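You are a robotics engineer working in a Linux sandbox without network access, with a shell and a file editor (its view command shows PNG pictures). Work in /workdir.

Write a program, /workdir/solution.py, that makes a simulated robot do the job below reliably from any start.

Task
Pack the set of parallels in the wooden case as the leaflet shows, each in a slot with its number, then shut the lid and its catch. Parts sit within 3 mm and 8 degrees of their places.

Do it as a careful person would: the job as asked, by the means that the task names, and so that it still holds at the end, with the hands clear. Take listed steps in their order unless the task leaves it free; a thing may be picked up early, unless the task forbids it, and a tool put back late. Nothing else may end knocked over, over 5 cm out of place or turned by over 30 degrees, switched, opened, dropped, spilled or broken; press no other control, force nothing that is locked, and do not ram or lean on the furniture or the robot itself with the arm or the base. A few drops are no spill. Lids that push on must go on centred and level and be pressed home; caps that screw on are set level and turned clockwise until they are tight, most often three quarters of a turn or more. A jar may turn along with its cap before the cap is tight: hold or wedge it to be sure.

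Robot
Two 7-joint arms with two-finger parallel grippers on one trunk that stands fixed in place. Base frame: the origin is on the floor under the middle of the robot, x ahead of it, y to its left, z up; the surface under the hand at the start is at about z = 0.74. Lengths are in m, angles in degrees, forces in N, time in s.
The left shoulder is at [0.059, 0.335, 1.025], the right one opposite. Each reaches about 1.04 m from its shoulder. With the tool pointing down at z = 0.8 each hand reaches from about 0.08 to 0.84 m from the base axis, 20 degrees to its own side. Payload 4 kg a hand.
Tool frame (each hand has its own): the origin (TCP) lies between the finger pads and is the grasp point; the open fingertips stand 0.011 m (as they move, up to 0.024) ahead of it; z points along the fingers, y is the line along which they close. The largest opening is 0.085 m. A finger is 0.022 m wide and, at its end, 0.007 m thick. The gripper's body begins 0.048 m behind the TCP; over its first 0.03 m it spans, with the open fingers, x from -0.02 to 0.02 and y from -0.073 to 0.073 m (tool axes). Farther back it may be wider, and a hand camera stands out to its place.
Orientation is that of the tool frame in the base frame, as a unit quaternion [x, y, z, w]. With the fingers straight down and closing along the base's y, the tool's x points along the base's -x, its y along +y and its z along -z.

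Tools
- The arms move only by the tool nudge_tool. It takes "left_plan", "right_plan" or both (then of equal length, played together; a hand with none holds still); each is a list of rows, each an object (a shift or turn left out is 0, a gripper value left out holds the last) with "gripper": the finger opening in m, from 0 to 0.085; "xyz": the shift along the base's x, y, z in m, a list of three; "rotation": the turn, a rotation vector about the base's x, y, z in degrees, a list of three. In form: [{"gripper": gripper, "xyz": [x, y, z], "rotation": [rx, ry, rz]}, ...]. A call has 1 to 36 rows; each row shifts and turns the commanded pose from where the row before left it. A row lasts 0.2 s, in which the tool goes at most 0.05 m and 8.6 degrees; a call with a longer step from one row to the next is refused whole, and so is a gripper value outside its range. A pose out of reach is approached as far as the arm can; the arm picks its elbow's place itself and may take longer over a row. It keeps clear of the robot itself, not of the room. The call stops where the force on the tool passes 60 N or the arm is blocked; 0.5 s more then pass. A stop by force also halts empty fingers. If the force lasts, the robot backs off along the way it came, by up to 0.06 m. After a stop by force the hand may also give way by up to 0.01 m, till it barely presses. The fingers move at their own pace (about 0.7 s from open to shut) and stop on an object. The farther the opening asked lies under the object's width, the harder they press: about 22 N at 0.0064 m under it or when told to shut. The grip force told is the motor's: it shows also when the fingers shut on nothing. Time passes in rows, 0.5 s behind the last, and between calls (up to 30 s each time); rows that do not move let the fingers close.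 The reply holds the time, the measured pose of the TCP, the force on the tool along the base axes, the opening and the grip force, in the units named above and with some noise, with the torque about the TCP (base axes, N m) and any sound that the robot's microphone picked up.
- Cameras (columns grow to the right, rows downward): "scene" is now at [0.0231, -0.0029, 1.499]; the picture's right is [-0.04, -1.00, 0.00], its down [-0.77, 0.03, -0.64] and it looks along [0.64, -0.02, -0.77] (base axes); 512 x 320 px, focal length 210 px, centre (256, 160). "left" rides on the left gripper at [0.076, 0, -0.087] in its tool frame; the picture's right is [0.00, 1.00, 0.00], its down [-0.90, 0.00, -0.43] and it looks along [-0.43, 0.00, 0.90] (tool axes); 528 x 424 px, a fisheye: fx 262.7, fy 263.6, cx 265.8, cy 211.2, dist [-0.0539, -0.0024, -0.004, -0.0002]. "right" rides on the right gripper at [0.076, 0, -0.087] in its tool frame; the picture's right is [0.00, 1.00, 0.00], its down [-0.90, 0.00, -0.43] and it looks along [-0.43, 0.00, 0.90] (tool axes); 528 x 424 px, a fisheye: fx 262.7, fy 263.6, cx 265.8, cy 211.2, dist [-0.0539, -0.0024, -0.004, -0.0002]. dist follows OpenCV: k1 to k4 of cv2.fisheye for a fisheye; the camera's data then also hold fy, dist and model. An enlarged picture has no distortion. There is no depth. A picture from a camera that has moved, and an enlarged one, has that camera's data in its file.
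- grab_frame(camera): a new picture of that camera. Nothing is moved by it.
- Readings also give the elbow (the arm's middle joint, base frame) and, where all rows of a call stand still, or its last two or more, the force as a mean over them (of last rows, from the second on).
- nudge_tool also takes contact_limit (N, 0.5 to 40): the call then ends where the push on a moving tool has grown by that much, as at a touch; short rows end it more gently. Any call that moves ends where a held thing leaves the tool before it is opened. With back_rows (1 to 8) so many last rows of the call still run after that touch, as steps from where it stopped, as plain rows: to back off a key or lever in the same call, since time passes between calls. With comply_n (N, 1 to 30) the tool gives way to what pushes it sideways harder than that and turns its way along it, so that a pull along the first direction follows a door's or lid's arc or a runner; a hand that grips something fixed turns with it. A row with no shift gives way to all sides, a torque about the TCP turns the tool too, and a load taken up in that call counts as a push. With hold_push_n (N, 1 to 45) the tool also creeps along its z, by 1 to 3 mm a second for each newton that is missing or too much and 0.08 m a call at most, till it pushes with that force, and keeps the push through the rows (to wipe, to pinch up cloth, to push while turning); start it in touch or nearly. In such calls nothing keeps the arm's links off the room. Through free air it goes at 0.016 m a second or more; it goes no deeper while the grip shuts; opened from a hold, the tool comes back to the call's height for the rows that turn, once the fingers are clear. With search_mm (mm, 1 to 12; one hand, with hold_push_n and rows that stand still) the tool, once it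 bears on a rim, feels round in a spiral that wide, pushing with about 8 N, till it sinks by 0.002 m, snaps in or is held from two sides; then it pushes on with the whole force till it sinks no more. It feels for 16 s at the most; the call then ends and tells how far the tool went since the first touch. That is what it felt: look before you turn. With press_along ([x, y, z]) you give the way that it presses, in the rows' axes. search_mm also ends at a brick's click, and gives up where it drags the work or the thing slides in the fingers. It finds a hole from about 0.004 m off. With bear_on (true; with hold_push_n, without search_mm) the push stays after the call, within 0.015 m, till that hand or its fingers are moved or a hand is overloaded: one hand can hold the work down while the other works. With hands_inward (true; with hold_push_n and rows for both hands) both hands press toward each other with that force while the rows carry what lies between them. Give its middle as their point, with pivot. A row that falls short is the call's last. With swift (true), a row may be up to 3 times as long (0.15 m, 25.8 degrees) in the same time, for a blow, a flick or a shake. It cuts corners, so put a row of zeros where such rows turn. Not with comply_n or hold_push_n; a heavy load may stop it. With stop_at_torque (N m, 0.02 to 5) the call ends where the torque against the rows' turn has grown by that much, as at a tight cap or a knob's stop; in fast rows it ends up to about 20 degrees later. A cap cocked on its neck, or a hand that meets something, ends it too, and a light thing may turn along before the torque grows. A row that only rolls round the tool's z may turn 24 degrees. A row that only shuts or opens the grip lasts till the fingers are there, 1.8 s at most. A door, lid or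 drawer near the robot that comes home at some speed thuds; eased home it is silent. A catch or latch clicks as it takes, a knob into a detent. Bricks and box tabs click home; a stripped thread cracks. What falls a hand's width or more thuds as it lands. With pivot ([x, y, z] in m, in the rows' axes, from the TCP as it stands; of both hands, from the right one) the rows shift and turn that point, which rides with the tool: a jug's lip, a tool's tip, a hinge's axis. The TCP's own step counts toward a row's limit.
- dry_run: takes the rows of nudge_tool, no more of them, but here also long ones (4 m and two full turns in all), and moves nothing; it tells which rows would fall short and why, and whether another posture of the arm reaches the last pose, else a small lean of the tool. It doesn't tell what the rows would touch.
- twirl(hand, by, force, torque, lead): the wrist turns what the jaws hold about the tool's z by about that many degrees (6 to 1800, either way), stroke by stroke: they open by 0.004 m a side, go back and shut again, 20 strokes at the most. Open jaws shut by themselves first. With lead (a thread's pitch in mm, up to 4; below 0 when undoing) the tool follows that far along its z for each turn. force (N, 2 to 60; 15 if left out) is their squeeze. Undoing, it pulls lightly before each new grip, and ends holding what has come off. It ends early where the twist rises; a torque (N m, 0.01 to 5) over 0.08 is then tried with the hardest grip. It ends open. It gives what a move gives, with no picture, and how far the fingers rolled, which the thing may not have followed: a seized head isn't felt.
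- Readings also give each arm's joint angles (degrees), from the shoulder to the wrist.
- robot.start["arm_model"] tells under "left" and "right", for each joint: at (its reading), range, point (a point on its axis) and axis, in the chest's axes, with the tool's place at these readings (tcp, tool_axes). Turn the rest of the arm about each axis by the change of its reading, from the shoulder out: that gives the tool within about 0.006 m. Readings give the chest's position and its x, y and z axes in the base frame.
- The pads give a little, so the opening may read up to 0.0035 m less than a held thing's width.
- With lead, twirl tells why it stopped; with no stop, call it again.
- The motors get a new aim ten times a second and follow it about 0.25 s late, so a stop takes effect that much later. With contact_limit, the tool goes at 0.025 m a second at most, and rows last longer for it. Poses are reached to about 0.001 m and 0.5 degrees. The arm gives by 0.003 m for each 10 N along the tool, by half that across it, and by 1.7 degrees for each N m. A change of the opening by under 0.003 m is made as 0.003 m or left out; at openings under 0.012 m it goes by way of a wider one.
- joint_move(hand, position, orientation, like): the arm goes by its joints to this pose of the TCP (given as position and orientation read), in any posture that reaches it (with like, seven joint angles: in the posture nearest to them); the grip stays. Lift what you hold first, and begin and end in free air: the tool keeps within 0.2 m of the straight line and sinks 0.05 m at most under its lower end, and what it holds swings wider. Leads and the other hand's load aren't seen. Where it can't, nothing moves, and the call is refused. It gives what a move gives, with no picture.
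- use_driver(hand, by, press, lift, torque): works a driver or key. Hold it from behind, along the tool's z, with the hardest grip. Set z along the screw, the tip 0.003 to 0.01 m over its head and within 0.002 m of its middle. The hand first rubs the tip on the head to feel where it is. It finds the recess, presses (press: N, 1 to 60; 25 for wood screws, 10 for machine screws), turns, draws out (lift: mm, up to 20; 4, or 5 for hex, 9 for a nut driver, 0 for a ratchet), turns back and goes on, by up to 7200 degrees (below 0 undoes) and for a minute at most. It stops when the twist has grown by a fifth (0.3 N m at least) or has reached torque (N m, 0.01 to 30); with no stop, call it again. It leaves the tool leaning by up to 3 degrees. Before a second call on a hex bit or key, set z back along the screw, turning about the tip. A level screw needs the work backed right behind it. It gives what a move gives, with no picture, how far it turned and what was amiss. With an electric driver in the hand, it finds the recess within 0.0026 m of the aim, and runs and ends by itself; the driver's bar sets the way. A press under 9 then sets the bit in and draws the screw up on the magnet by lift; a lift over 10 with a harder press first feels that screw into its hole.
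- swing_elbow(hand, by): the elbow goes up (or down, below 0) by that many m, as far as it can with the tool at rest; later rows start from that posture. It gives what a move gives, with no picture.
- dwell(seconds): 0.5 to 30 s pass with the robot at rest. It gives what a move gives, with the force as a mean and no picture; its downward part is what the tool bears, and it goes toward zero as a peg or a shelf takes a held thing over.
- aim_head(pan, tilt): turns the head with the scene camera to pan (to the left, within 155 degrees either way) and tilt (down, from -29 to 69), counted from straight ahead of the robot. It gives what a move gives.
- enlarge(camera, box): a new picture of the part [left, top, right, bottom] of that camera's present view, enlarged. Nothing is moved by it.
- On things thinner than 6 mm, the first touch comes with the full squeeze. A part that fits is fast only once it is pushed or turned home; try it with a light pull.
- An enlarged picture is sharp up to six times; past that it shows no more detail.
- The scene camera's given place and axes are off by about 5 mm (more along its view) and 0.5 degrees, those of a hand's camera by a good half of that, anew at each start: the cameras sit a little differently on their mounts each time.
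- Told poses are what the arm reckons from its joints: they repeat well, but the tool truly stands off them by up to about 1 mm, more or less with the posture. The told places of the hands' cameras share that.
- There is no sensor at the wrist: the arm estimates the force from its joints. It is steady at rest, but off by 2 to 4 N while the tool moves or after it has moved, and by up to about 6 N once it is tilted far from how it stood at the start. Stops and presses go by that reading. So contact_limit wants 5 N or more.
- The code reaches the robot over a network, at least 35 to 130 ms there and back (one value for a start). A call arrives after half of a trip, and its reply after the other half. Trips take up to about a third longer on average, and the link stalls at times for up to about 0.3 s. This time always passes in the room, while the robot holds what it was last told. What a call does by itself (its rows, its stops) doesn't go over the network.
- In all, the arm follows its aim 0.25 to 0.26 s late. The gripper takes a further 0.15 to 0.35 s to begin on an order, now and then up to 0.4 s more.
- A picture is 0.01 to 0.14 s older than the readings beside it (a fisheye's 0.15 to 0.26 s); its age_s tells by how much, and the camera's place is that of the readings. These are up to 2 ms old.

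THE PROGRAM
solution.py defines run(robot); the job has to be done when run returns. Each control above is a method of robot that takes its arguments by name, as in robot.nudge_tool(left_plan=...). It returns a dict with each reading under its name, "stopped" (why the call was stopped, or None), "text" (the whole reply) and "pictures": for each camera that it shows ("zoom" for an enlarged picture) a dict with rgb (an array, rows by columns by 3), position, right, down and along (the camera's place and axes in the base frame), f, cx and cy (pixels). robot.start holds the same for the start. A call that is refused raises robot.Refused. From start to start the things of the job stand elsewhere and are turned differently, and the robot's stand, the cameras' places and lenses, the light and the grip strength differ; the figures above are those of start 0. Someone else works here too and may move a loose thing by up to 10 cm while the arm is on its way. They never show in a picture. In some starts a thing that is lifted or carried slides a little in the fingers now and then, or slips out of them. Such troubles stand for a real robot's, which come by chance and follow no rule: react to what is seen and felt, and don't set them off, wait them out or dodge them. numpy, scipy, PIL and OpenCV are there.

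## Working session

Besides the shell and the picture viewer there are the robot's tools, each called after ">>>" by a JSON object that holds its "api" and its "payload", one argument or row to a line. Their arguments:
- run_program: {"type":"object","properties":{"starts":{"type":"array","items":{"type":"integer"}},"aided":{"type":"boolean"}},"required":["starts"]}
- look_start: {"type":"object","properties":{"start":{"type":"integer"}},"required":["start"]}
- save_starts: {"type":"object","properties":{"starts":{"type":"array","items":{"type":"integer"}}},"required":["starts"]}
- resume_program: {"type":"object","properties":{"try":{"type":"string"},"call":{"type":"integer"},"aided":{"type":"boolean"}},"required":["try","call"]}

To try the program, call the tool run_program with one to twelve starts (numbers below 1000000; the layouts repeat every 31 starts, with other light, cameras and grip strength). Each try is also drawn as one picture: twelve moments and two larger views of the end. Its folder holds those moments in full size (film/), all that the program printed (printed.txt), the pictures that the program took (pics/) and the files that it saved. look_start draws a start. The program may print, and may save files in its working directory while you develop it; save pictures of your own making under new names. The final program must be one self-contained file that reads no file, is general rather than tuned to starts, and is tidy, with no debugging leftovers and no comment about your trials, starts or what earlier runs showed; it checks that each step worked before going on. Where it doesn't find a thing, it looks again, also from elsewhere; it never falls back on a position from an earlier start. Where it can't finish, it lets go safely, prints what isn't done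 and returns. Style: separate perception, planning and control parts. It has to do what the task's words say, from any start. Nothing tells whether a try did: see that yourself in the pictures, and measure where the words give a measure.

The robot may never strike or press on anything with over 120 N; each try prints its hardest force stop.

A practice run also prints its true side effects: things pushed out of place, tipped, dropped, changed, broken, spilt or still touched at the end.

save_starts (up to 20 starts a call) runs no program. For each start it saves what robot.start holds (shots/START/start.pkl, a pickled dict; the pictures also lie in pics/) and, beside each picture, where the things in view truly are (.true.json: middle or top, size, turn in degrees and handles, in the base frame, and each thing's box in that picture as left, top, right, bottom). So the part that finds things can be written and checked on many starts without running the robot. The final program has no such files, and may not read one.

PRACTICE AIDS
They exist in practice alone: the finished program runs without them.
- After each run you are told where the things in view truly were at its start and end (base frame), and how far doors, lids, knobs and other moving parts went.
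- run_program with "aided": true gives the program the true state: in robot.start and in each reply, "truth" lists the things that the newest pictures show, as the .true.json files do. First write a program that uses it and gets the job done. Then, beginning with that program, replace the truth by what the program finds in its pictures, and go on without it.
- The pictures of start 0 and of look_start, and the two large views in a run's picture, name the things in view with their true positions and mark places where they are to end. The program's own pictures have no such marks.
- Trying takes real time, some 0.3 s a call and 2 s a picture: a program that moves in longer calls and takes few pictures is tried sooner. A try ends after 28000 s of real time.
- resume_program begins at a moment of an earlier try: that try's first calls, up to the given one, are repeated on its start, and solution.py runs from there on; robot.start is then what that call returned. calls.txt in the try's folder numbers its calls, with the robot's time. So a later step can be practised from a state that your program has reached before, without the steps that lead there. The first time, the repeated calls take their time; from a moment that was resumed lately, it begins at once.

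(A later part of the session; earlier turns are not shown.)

View /workdir/pics/end051.png

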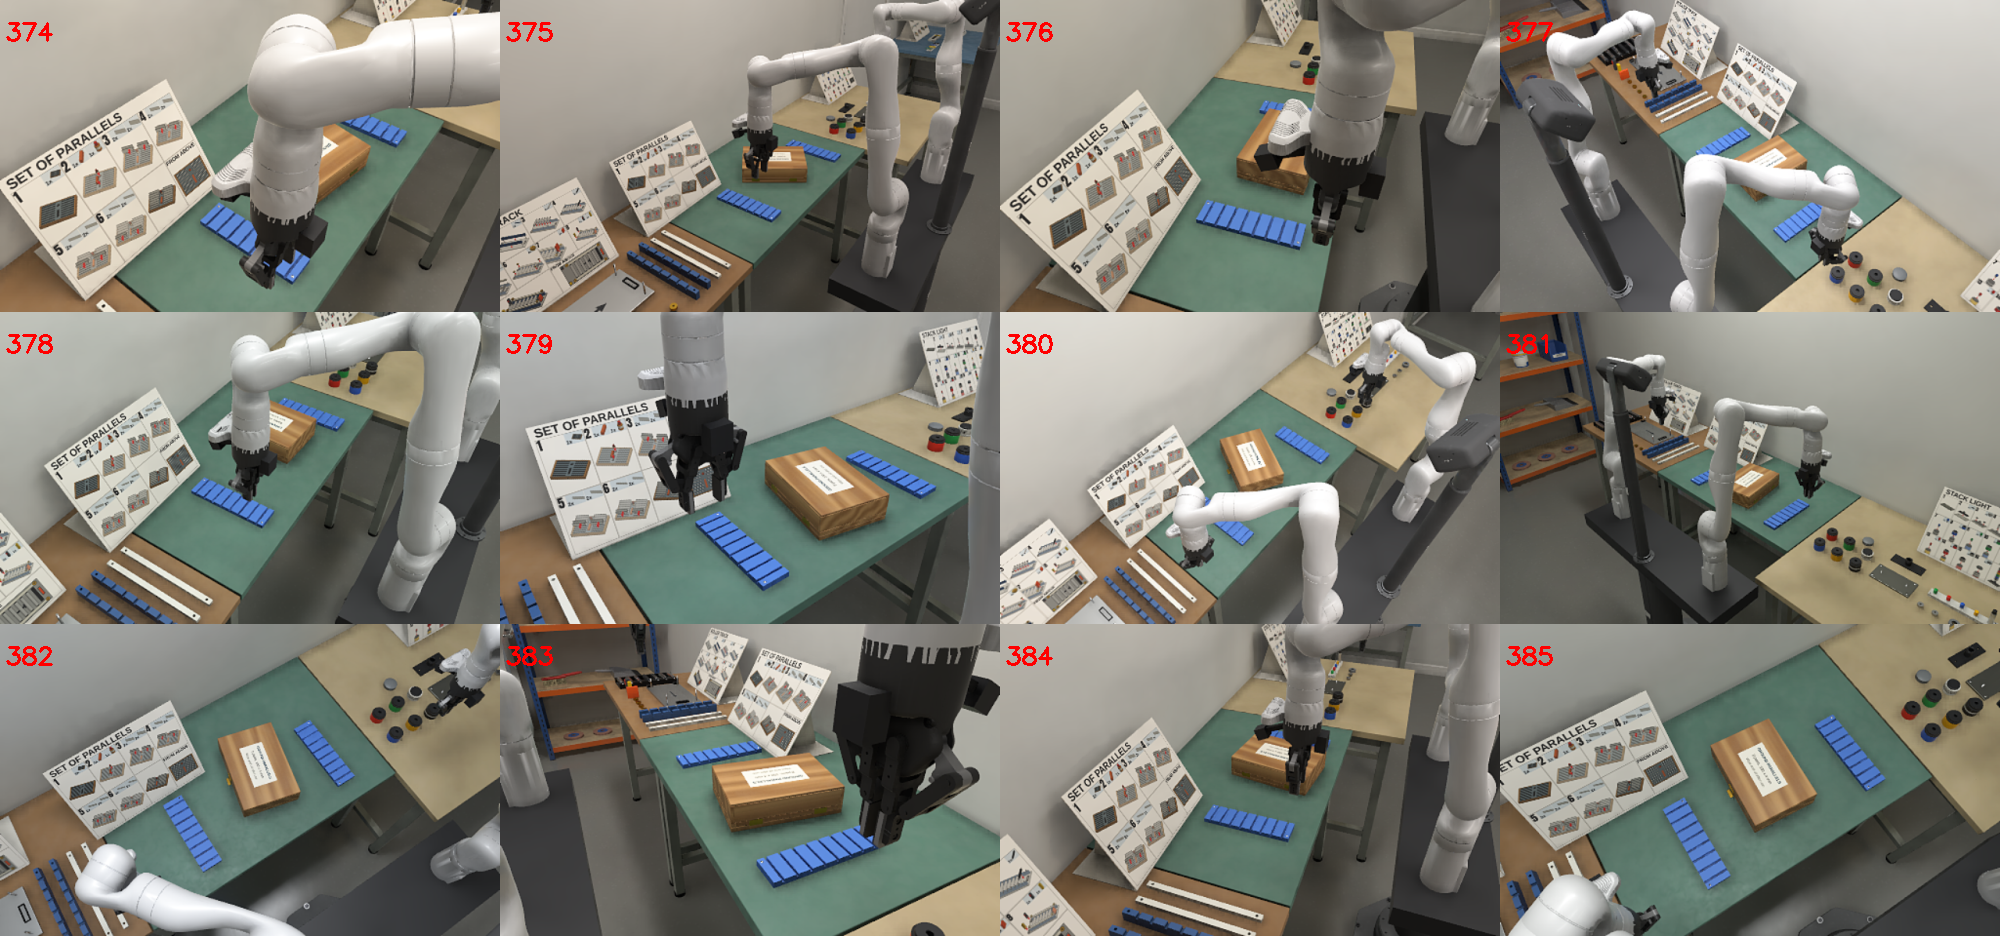

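View /workdir/pics/open_a.png

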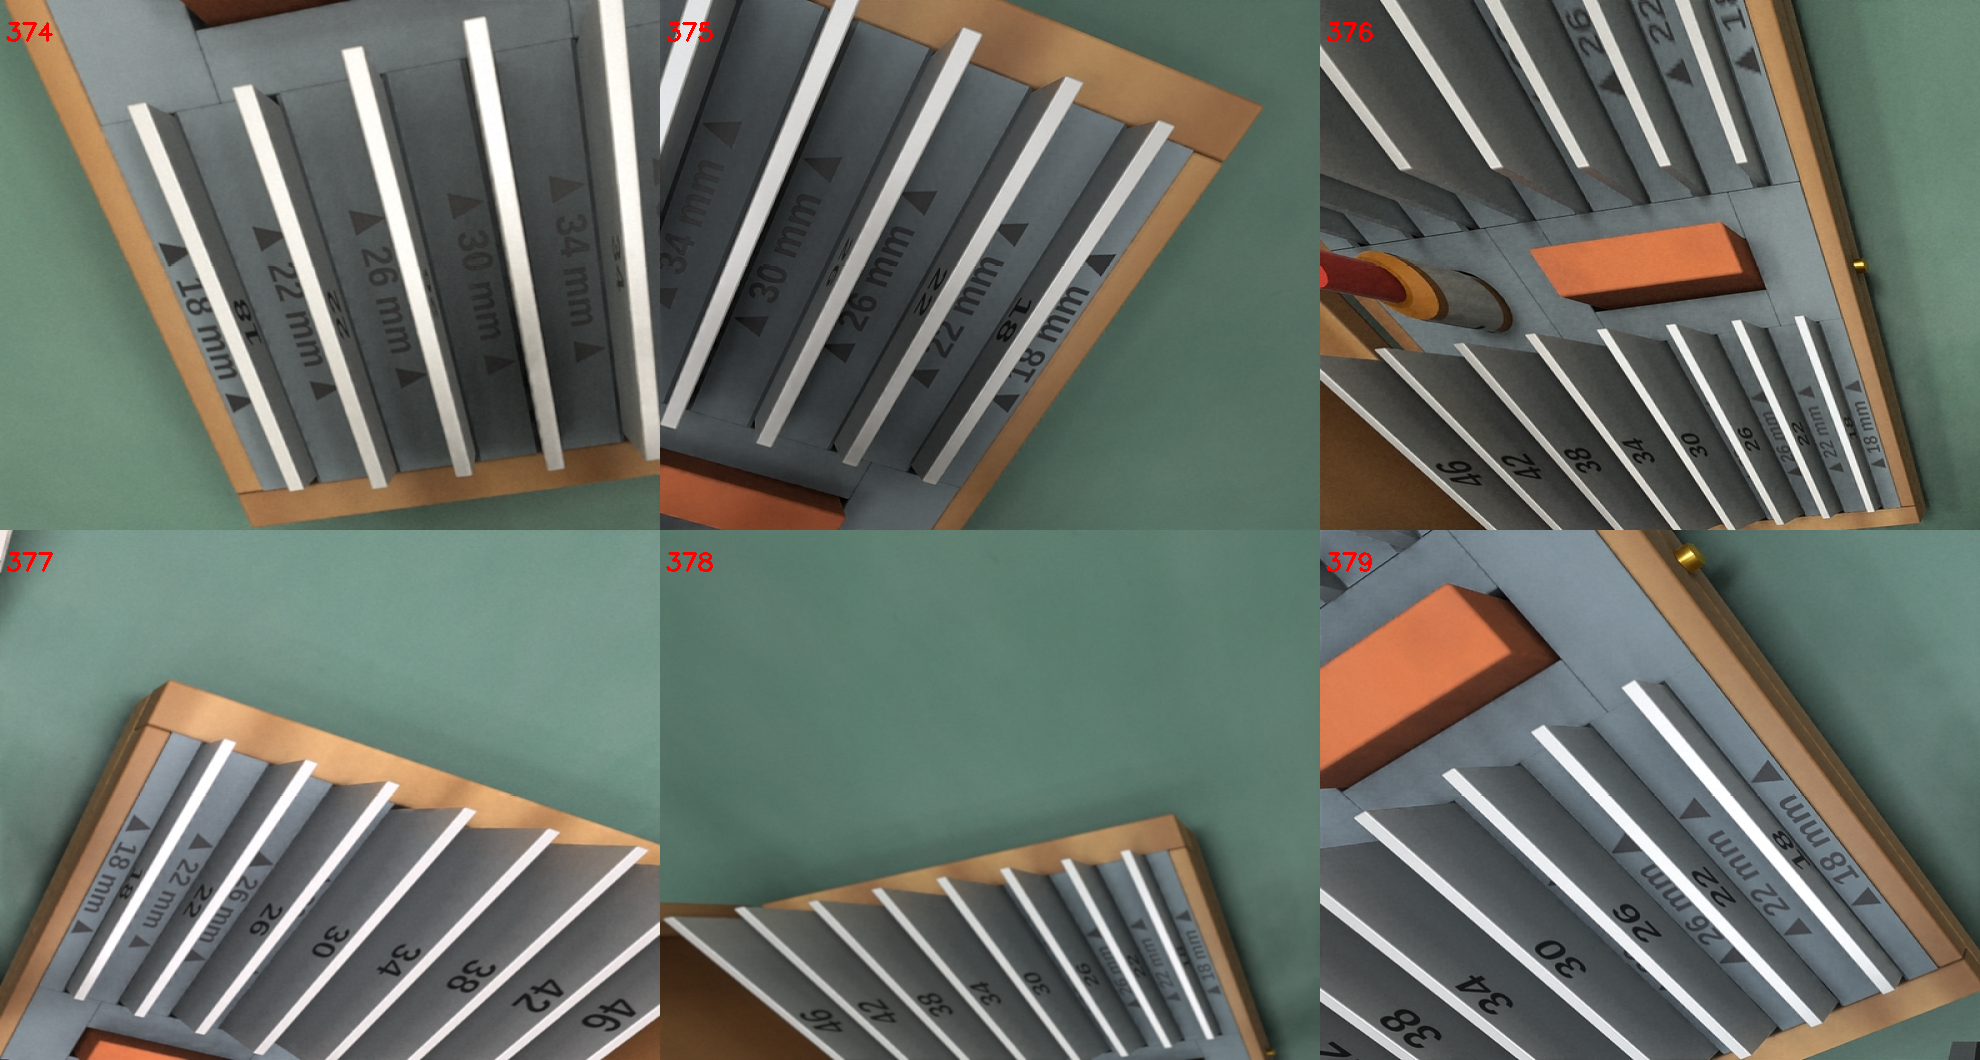

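View /workdir/pics/open_b.png

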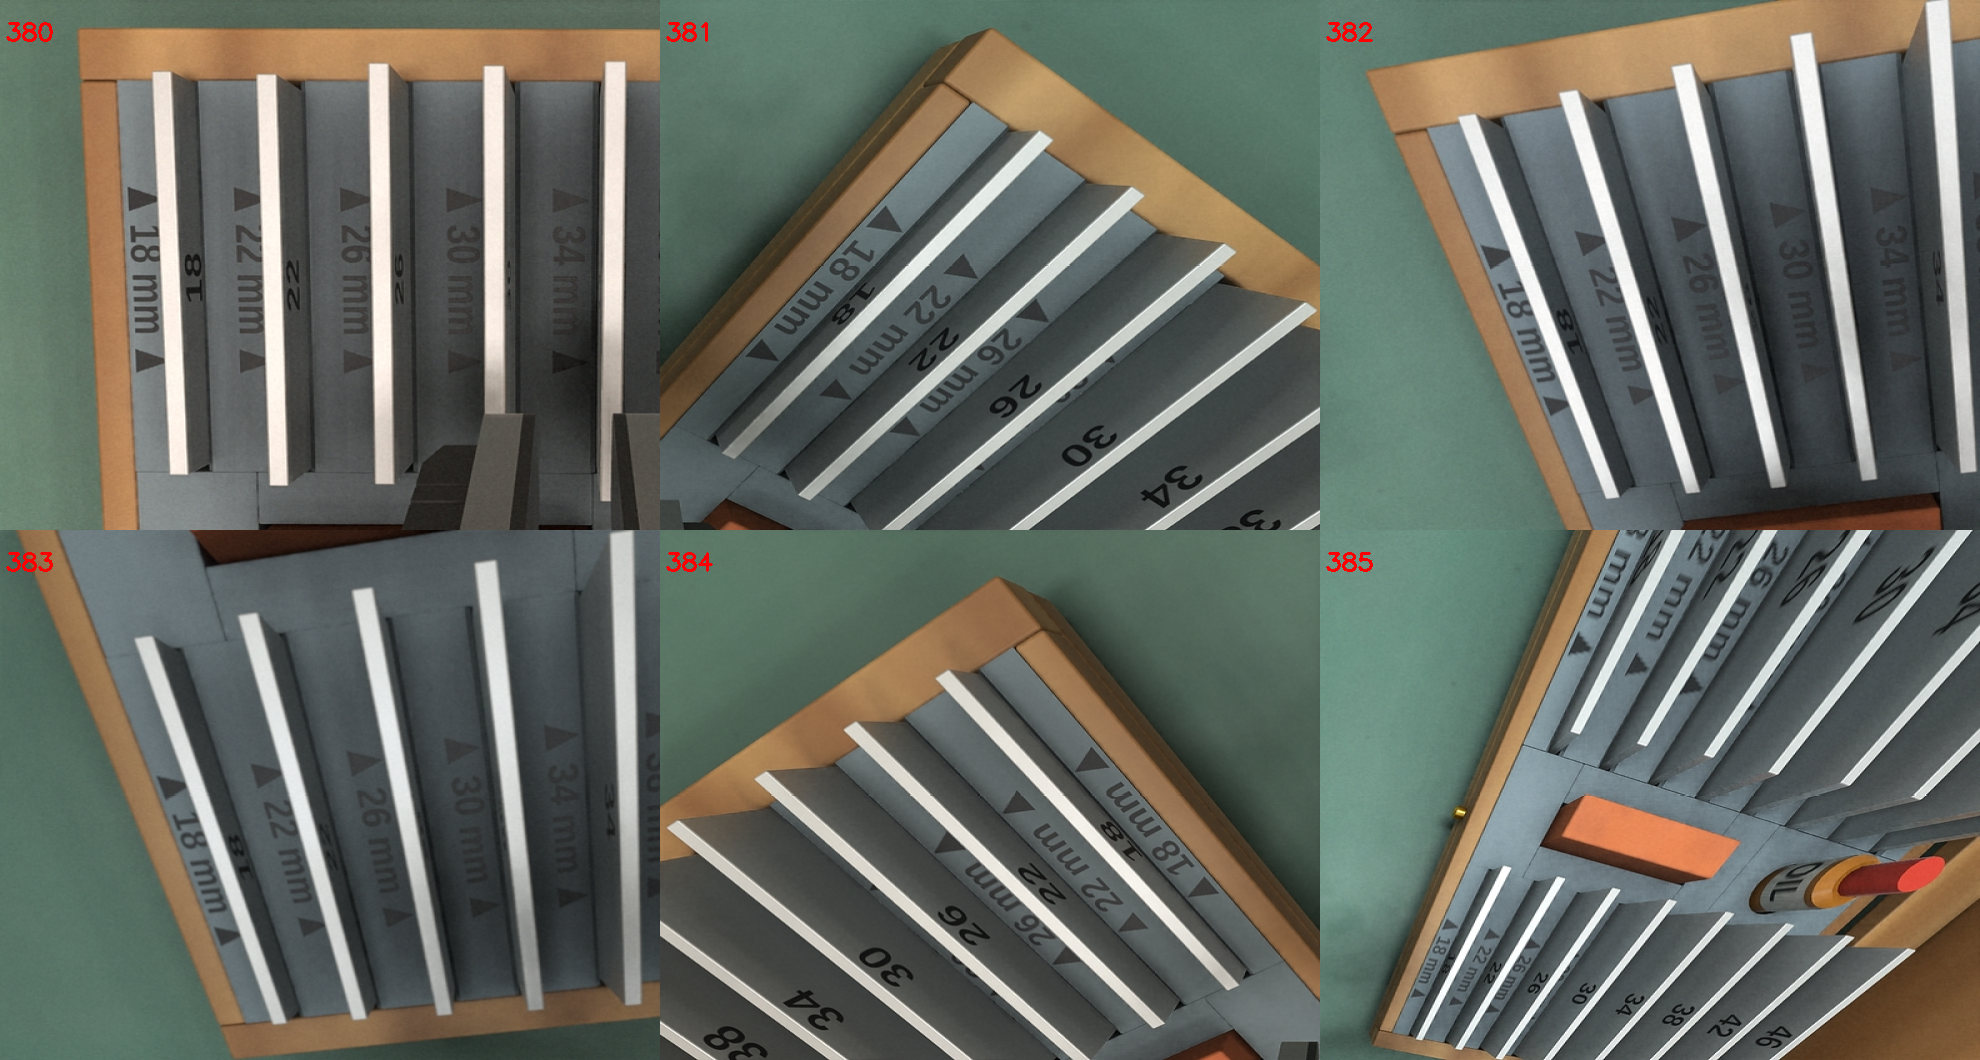

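```bash
cd /workdir && export OMP_NUM_THREADS=1 && python3 - <<'E'
import cv2,glob,numpy as np
def pics(run,s): return sorted(glob.glob(f'/workdir/runs/{run}_start{s}/pics/*.png'),key=lambda f:int(f.split('/')[-1].split('_')[0]))
def tile(f,t,w=400,h=321):
    im=cv2.resize(cv2.imread(f),(w,h),interpolation=cv2.INTER_AREA); cv2.putText(im,t,(5,25),0,0.7,(0,0,255),2); return im
for name,ss in (('e',[('051',375),('051',380),('051',381),('051',382)]),('f',[('051',383),('051',385),('050',366),('050',372)])):
    rows=[np.hstack([tile(pics(r,s)[k],f'{s} {k}') for k in (-10,-8,-6,-4,-3)]) for r,s in ss]
    cv2.imwrite(f'/workdir/pics/open_{name}.png',np.vstack(rows))
fs=pics('051',384); print(len(fs))
cv2.imwrite('/workdir/pics/open_g.png',np.vstack([np.hstack([tile(fs[k],f'384 {k}',330,265) for k in range(j,j+6)]) for j in (20,26,32)]))
E
```

```text
111
```

View /workdir/pics/open_e.png

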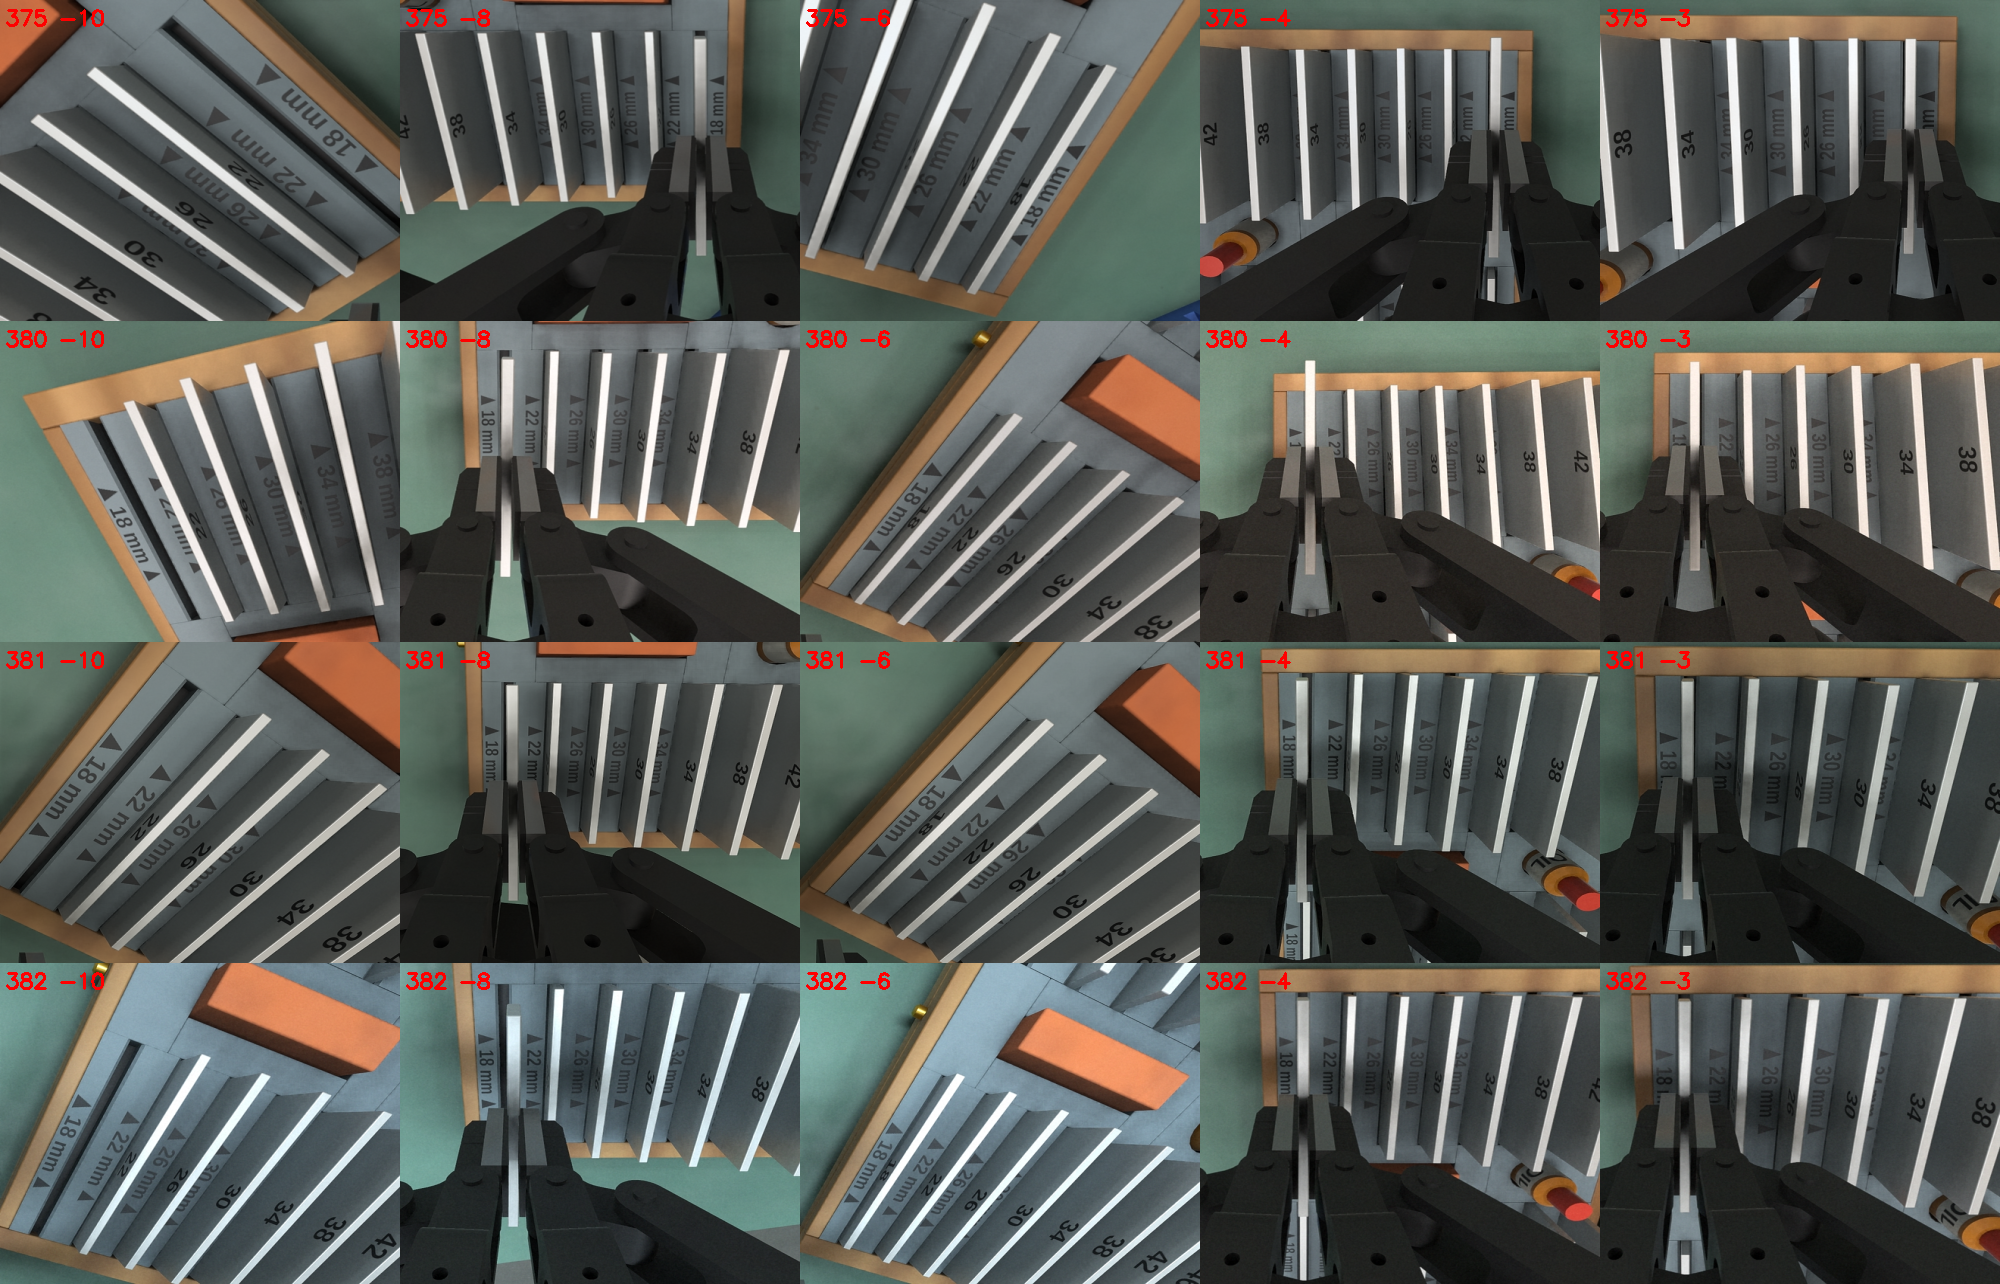

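View /workdir/pics/open_f.png

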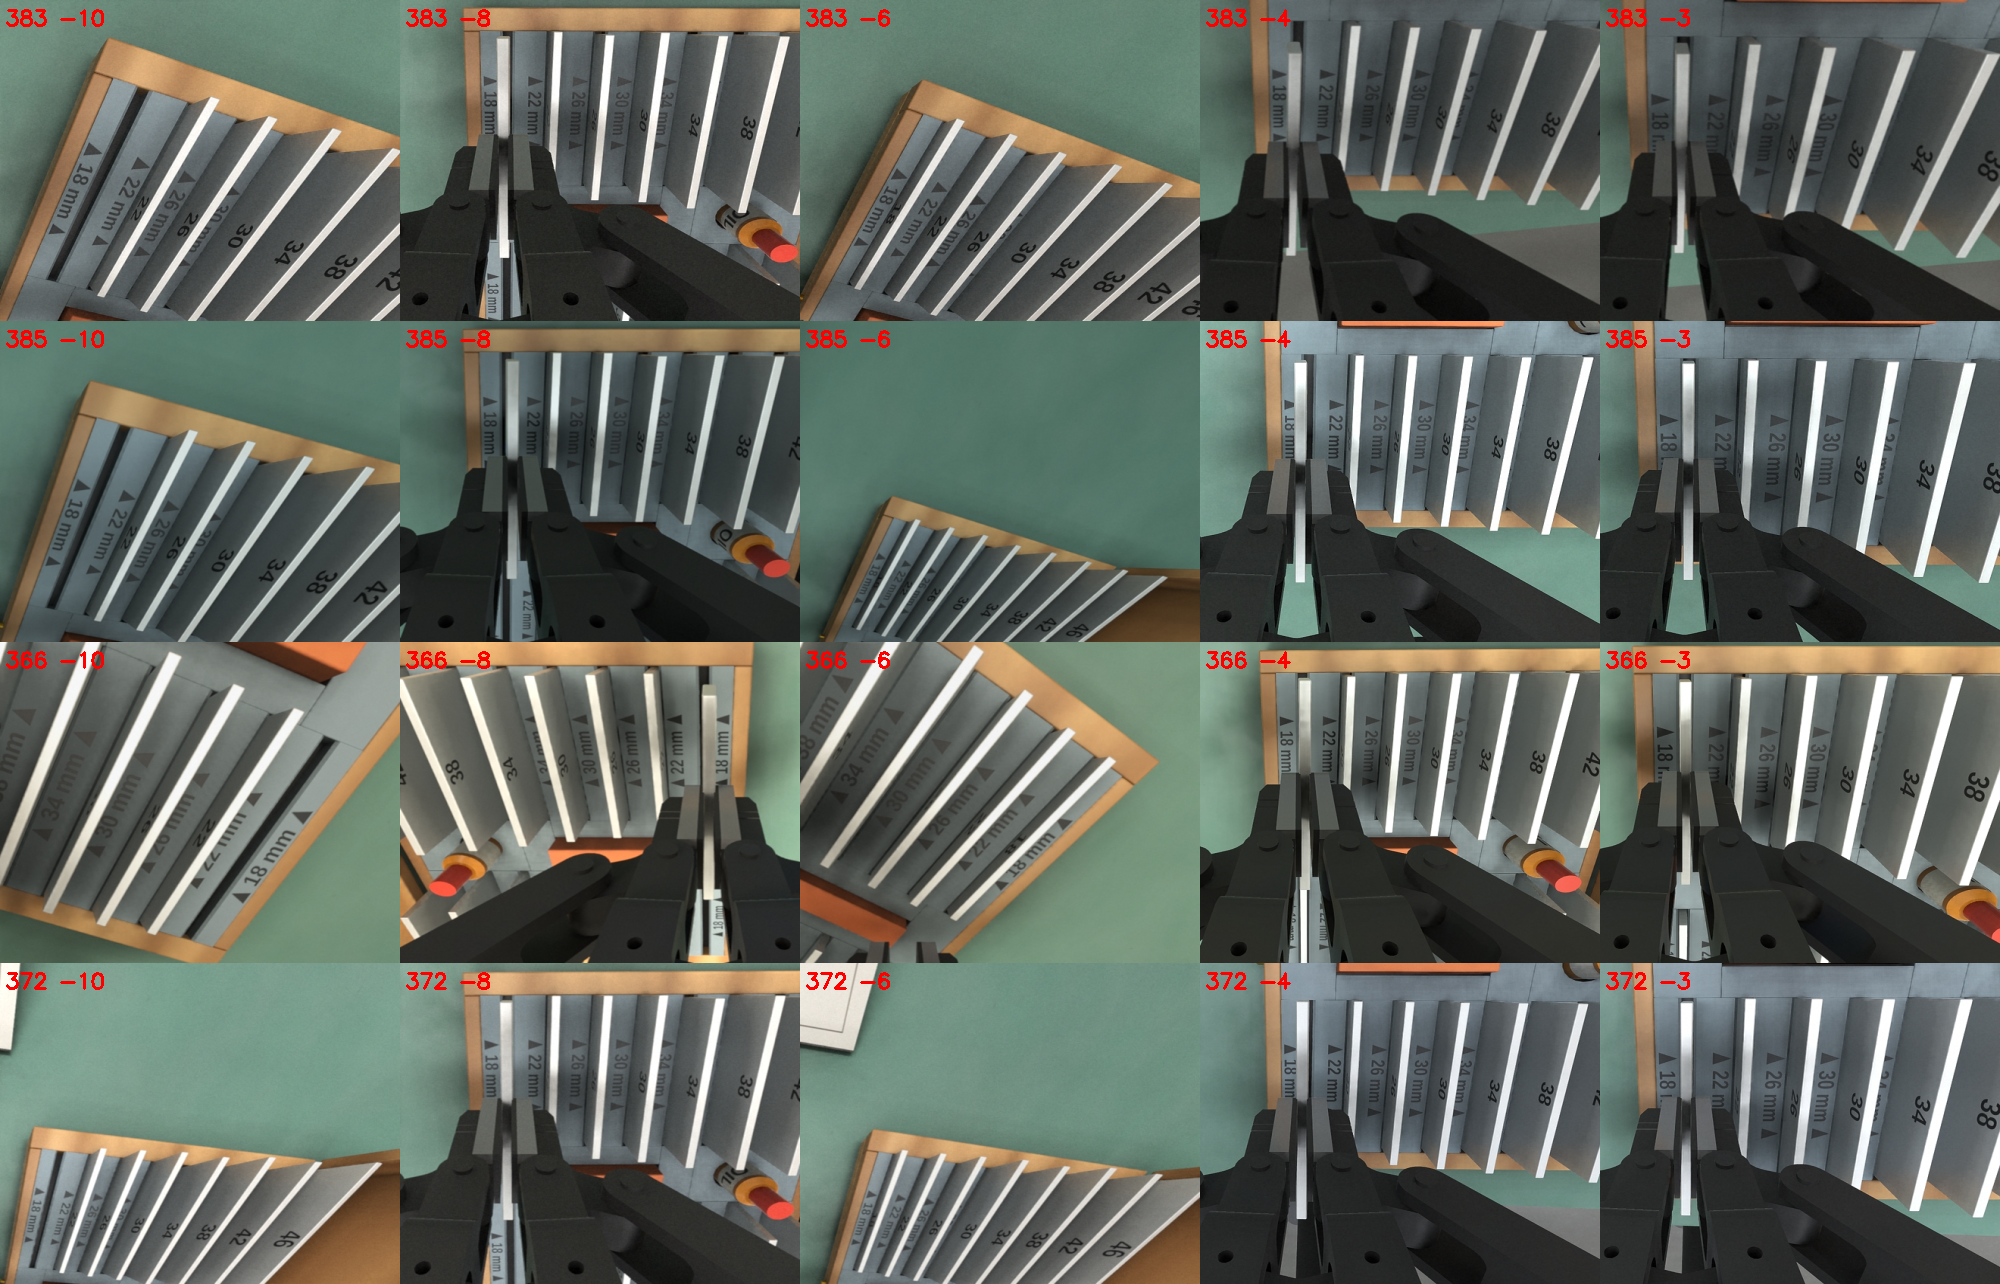

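View /workdir/pics/open_g.png

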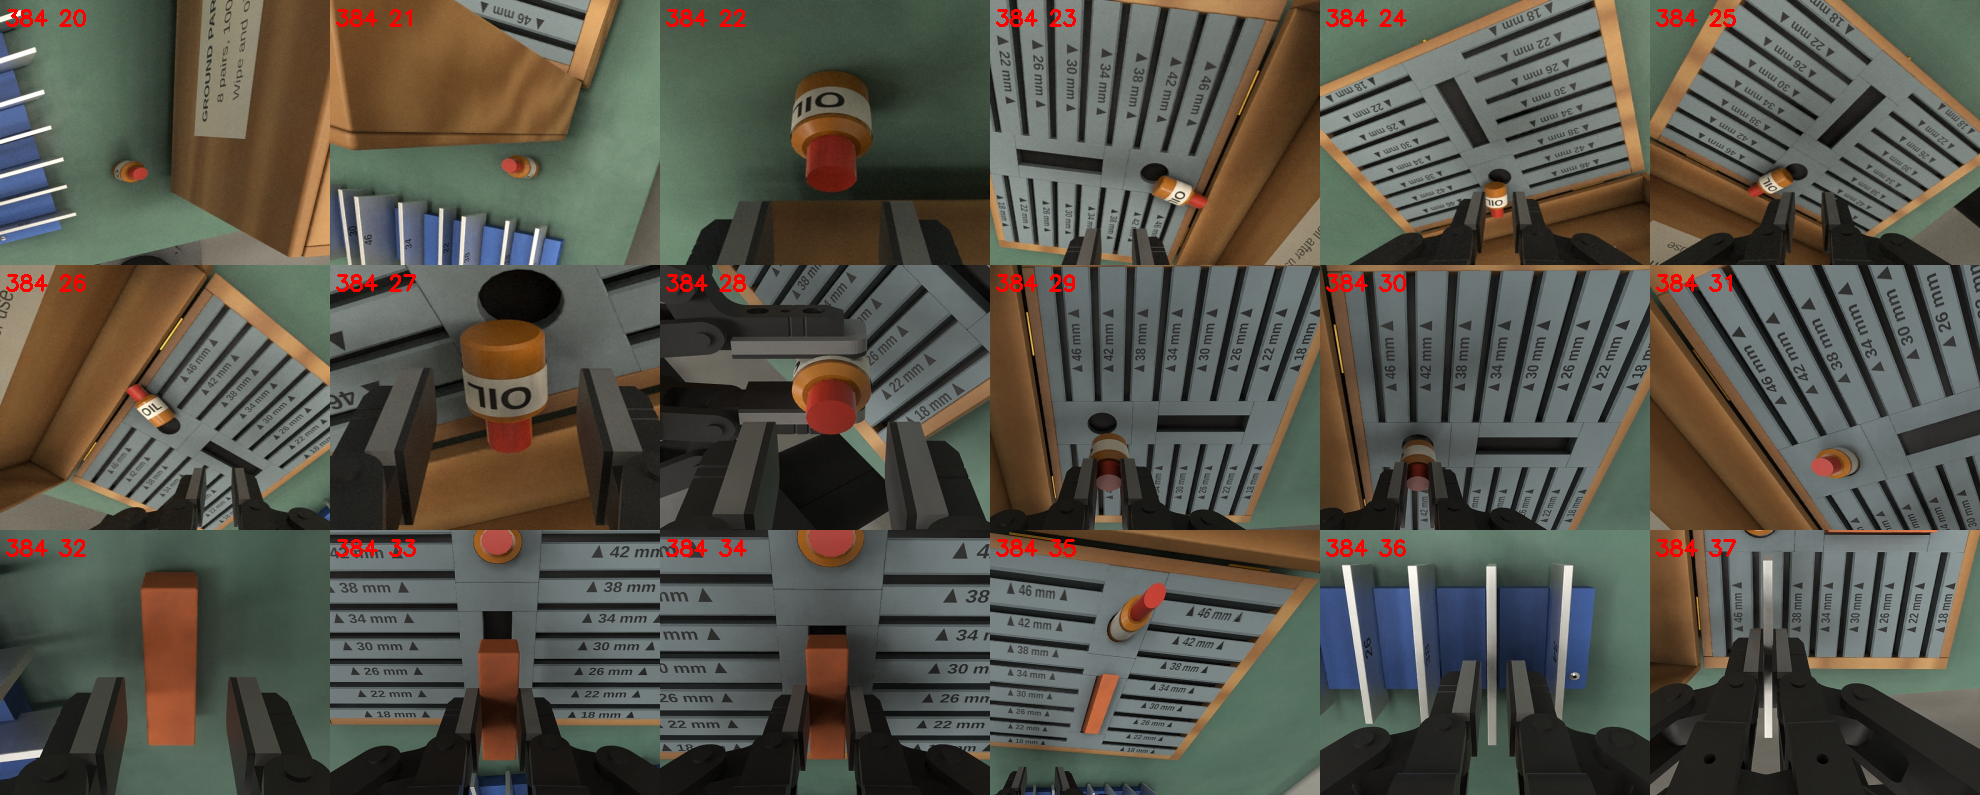

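```bash
cd /workdir && md5sum solution.py runs/050_start363/solution.py runs/051_start385/solution.py && grep -nE "^(import|from) " solution.py && grep -nEi "open\(|pickle|imread|imwrite|truth|\bstart [0-9]|\brun [0-9]|trial|debug|todo" solution.py; grep -n "print(" solution.py; cat runs/05[01]_start*/printed.txt | sed -E 's/[0-9]+ mm //' | sort | uniq -c; grep -l slipped runs/05[01]_start*/printed.txt | wc -l; sed -n 1,25p solution.py
```

```text
f0a670591f2abb2d62a800497116fa5c  solution.py
f0a670591f2abb2d62a800497116fa5c  runs/050_start363/solution.py
f0a670591f2abb2d62a800497116fa5c  runs/051_start385/solution.py
9:import itertools
10:from contextlib import contextmanager
11:from dataclasses import dataclass, field, replace
12:from functools import cache, cached_property, partial
14:import cv2
15:import numpy as np
16:from numpy.lib.stride_tricks import sliding_window_view
17:from scipy.ndimage import uniform_filter
18:from scipy.optimize import least_squares, linear_sum_assignment
19:from scipy.sparse import csr_array
20:from scipy.sparse.csgraph import dijkstra
21:from scipy.spatial.transform import Rotation
867:            pixels = view.project(points[self.open(points[None])[0]])
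872:    def open(self, points):
879:        return self.view.edges(points, along), self.open(points) * self.view.sample(self.fresh, points)
933:        weight = clue.open(points) * np.clip(side * axes[:, 2:, 1], 0, 1) * (side * unit(eyes)[..., 1] > 0.25)
599:def footprint(points):
633:            frame, length, width = footprint(top)
967:        middle, length, _ = footprint(patch.points[blob])
2095:        print(f'Trouble: {trouble}.')
2713:                print(f'Trouble: {trouble}.')
2843:        print(f'Stopped: {trouble}. Not done: {"; ".join(name for name, _ in steps)}.')
2848:        print(f'The hands are not at rest: {trouble}.')
      1 Trouble: the oil bottle slipped out of the fingers.
      2 Trouble: the oilstone had to be pushed.
      1 Trouble: the parallel did not come between the fingers.
      2 Trouble: the parallel does not sit right in its place.
      1 Trouble: the parallel is not where it was.
     16 Trouble: the parallel slipped out of the fingers.
8
"""Packs a set of parallels into its wooden case, then shuts the lid and its catch.

The order is the leaflet's: oilstone and oil bottle, then the parallels from the tallest
pair (at the hinge) to the lowest, then the lid, then the catch.

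The file has four parts: what is known of the things, perception, planning and control.
Lengths are in metres and angles in radians, but for the rows sent to the robot.
"""
import itertools
from contextlib import contextmanager
from dataclasses import dataclass, field, replace
from functools import cache, cached_property, partial

import cv2
import numpy as np
from numpy.lib.stride_tricks import sliding_window_view
from scipy.ndimage import uniform_filter
from scipy.optimize import least_squares, linear_sum_assignment
from scipy.sparse import csr_array
from scipy.sparse.csgraph import dijkstra
from scipy.spatial.transform import Rotation

MM = 0.001
DEG = np.pi / 180
UP = np.array([0.0, 0.0, 1.0])
```

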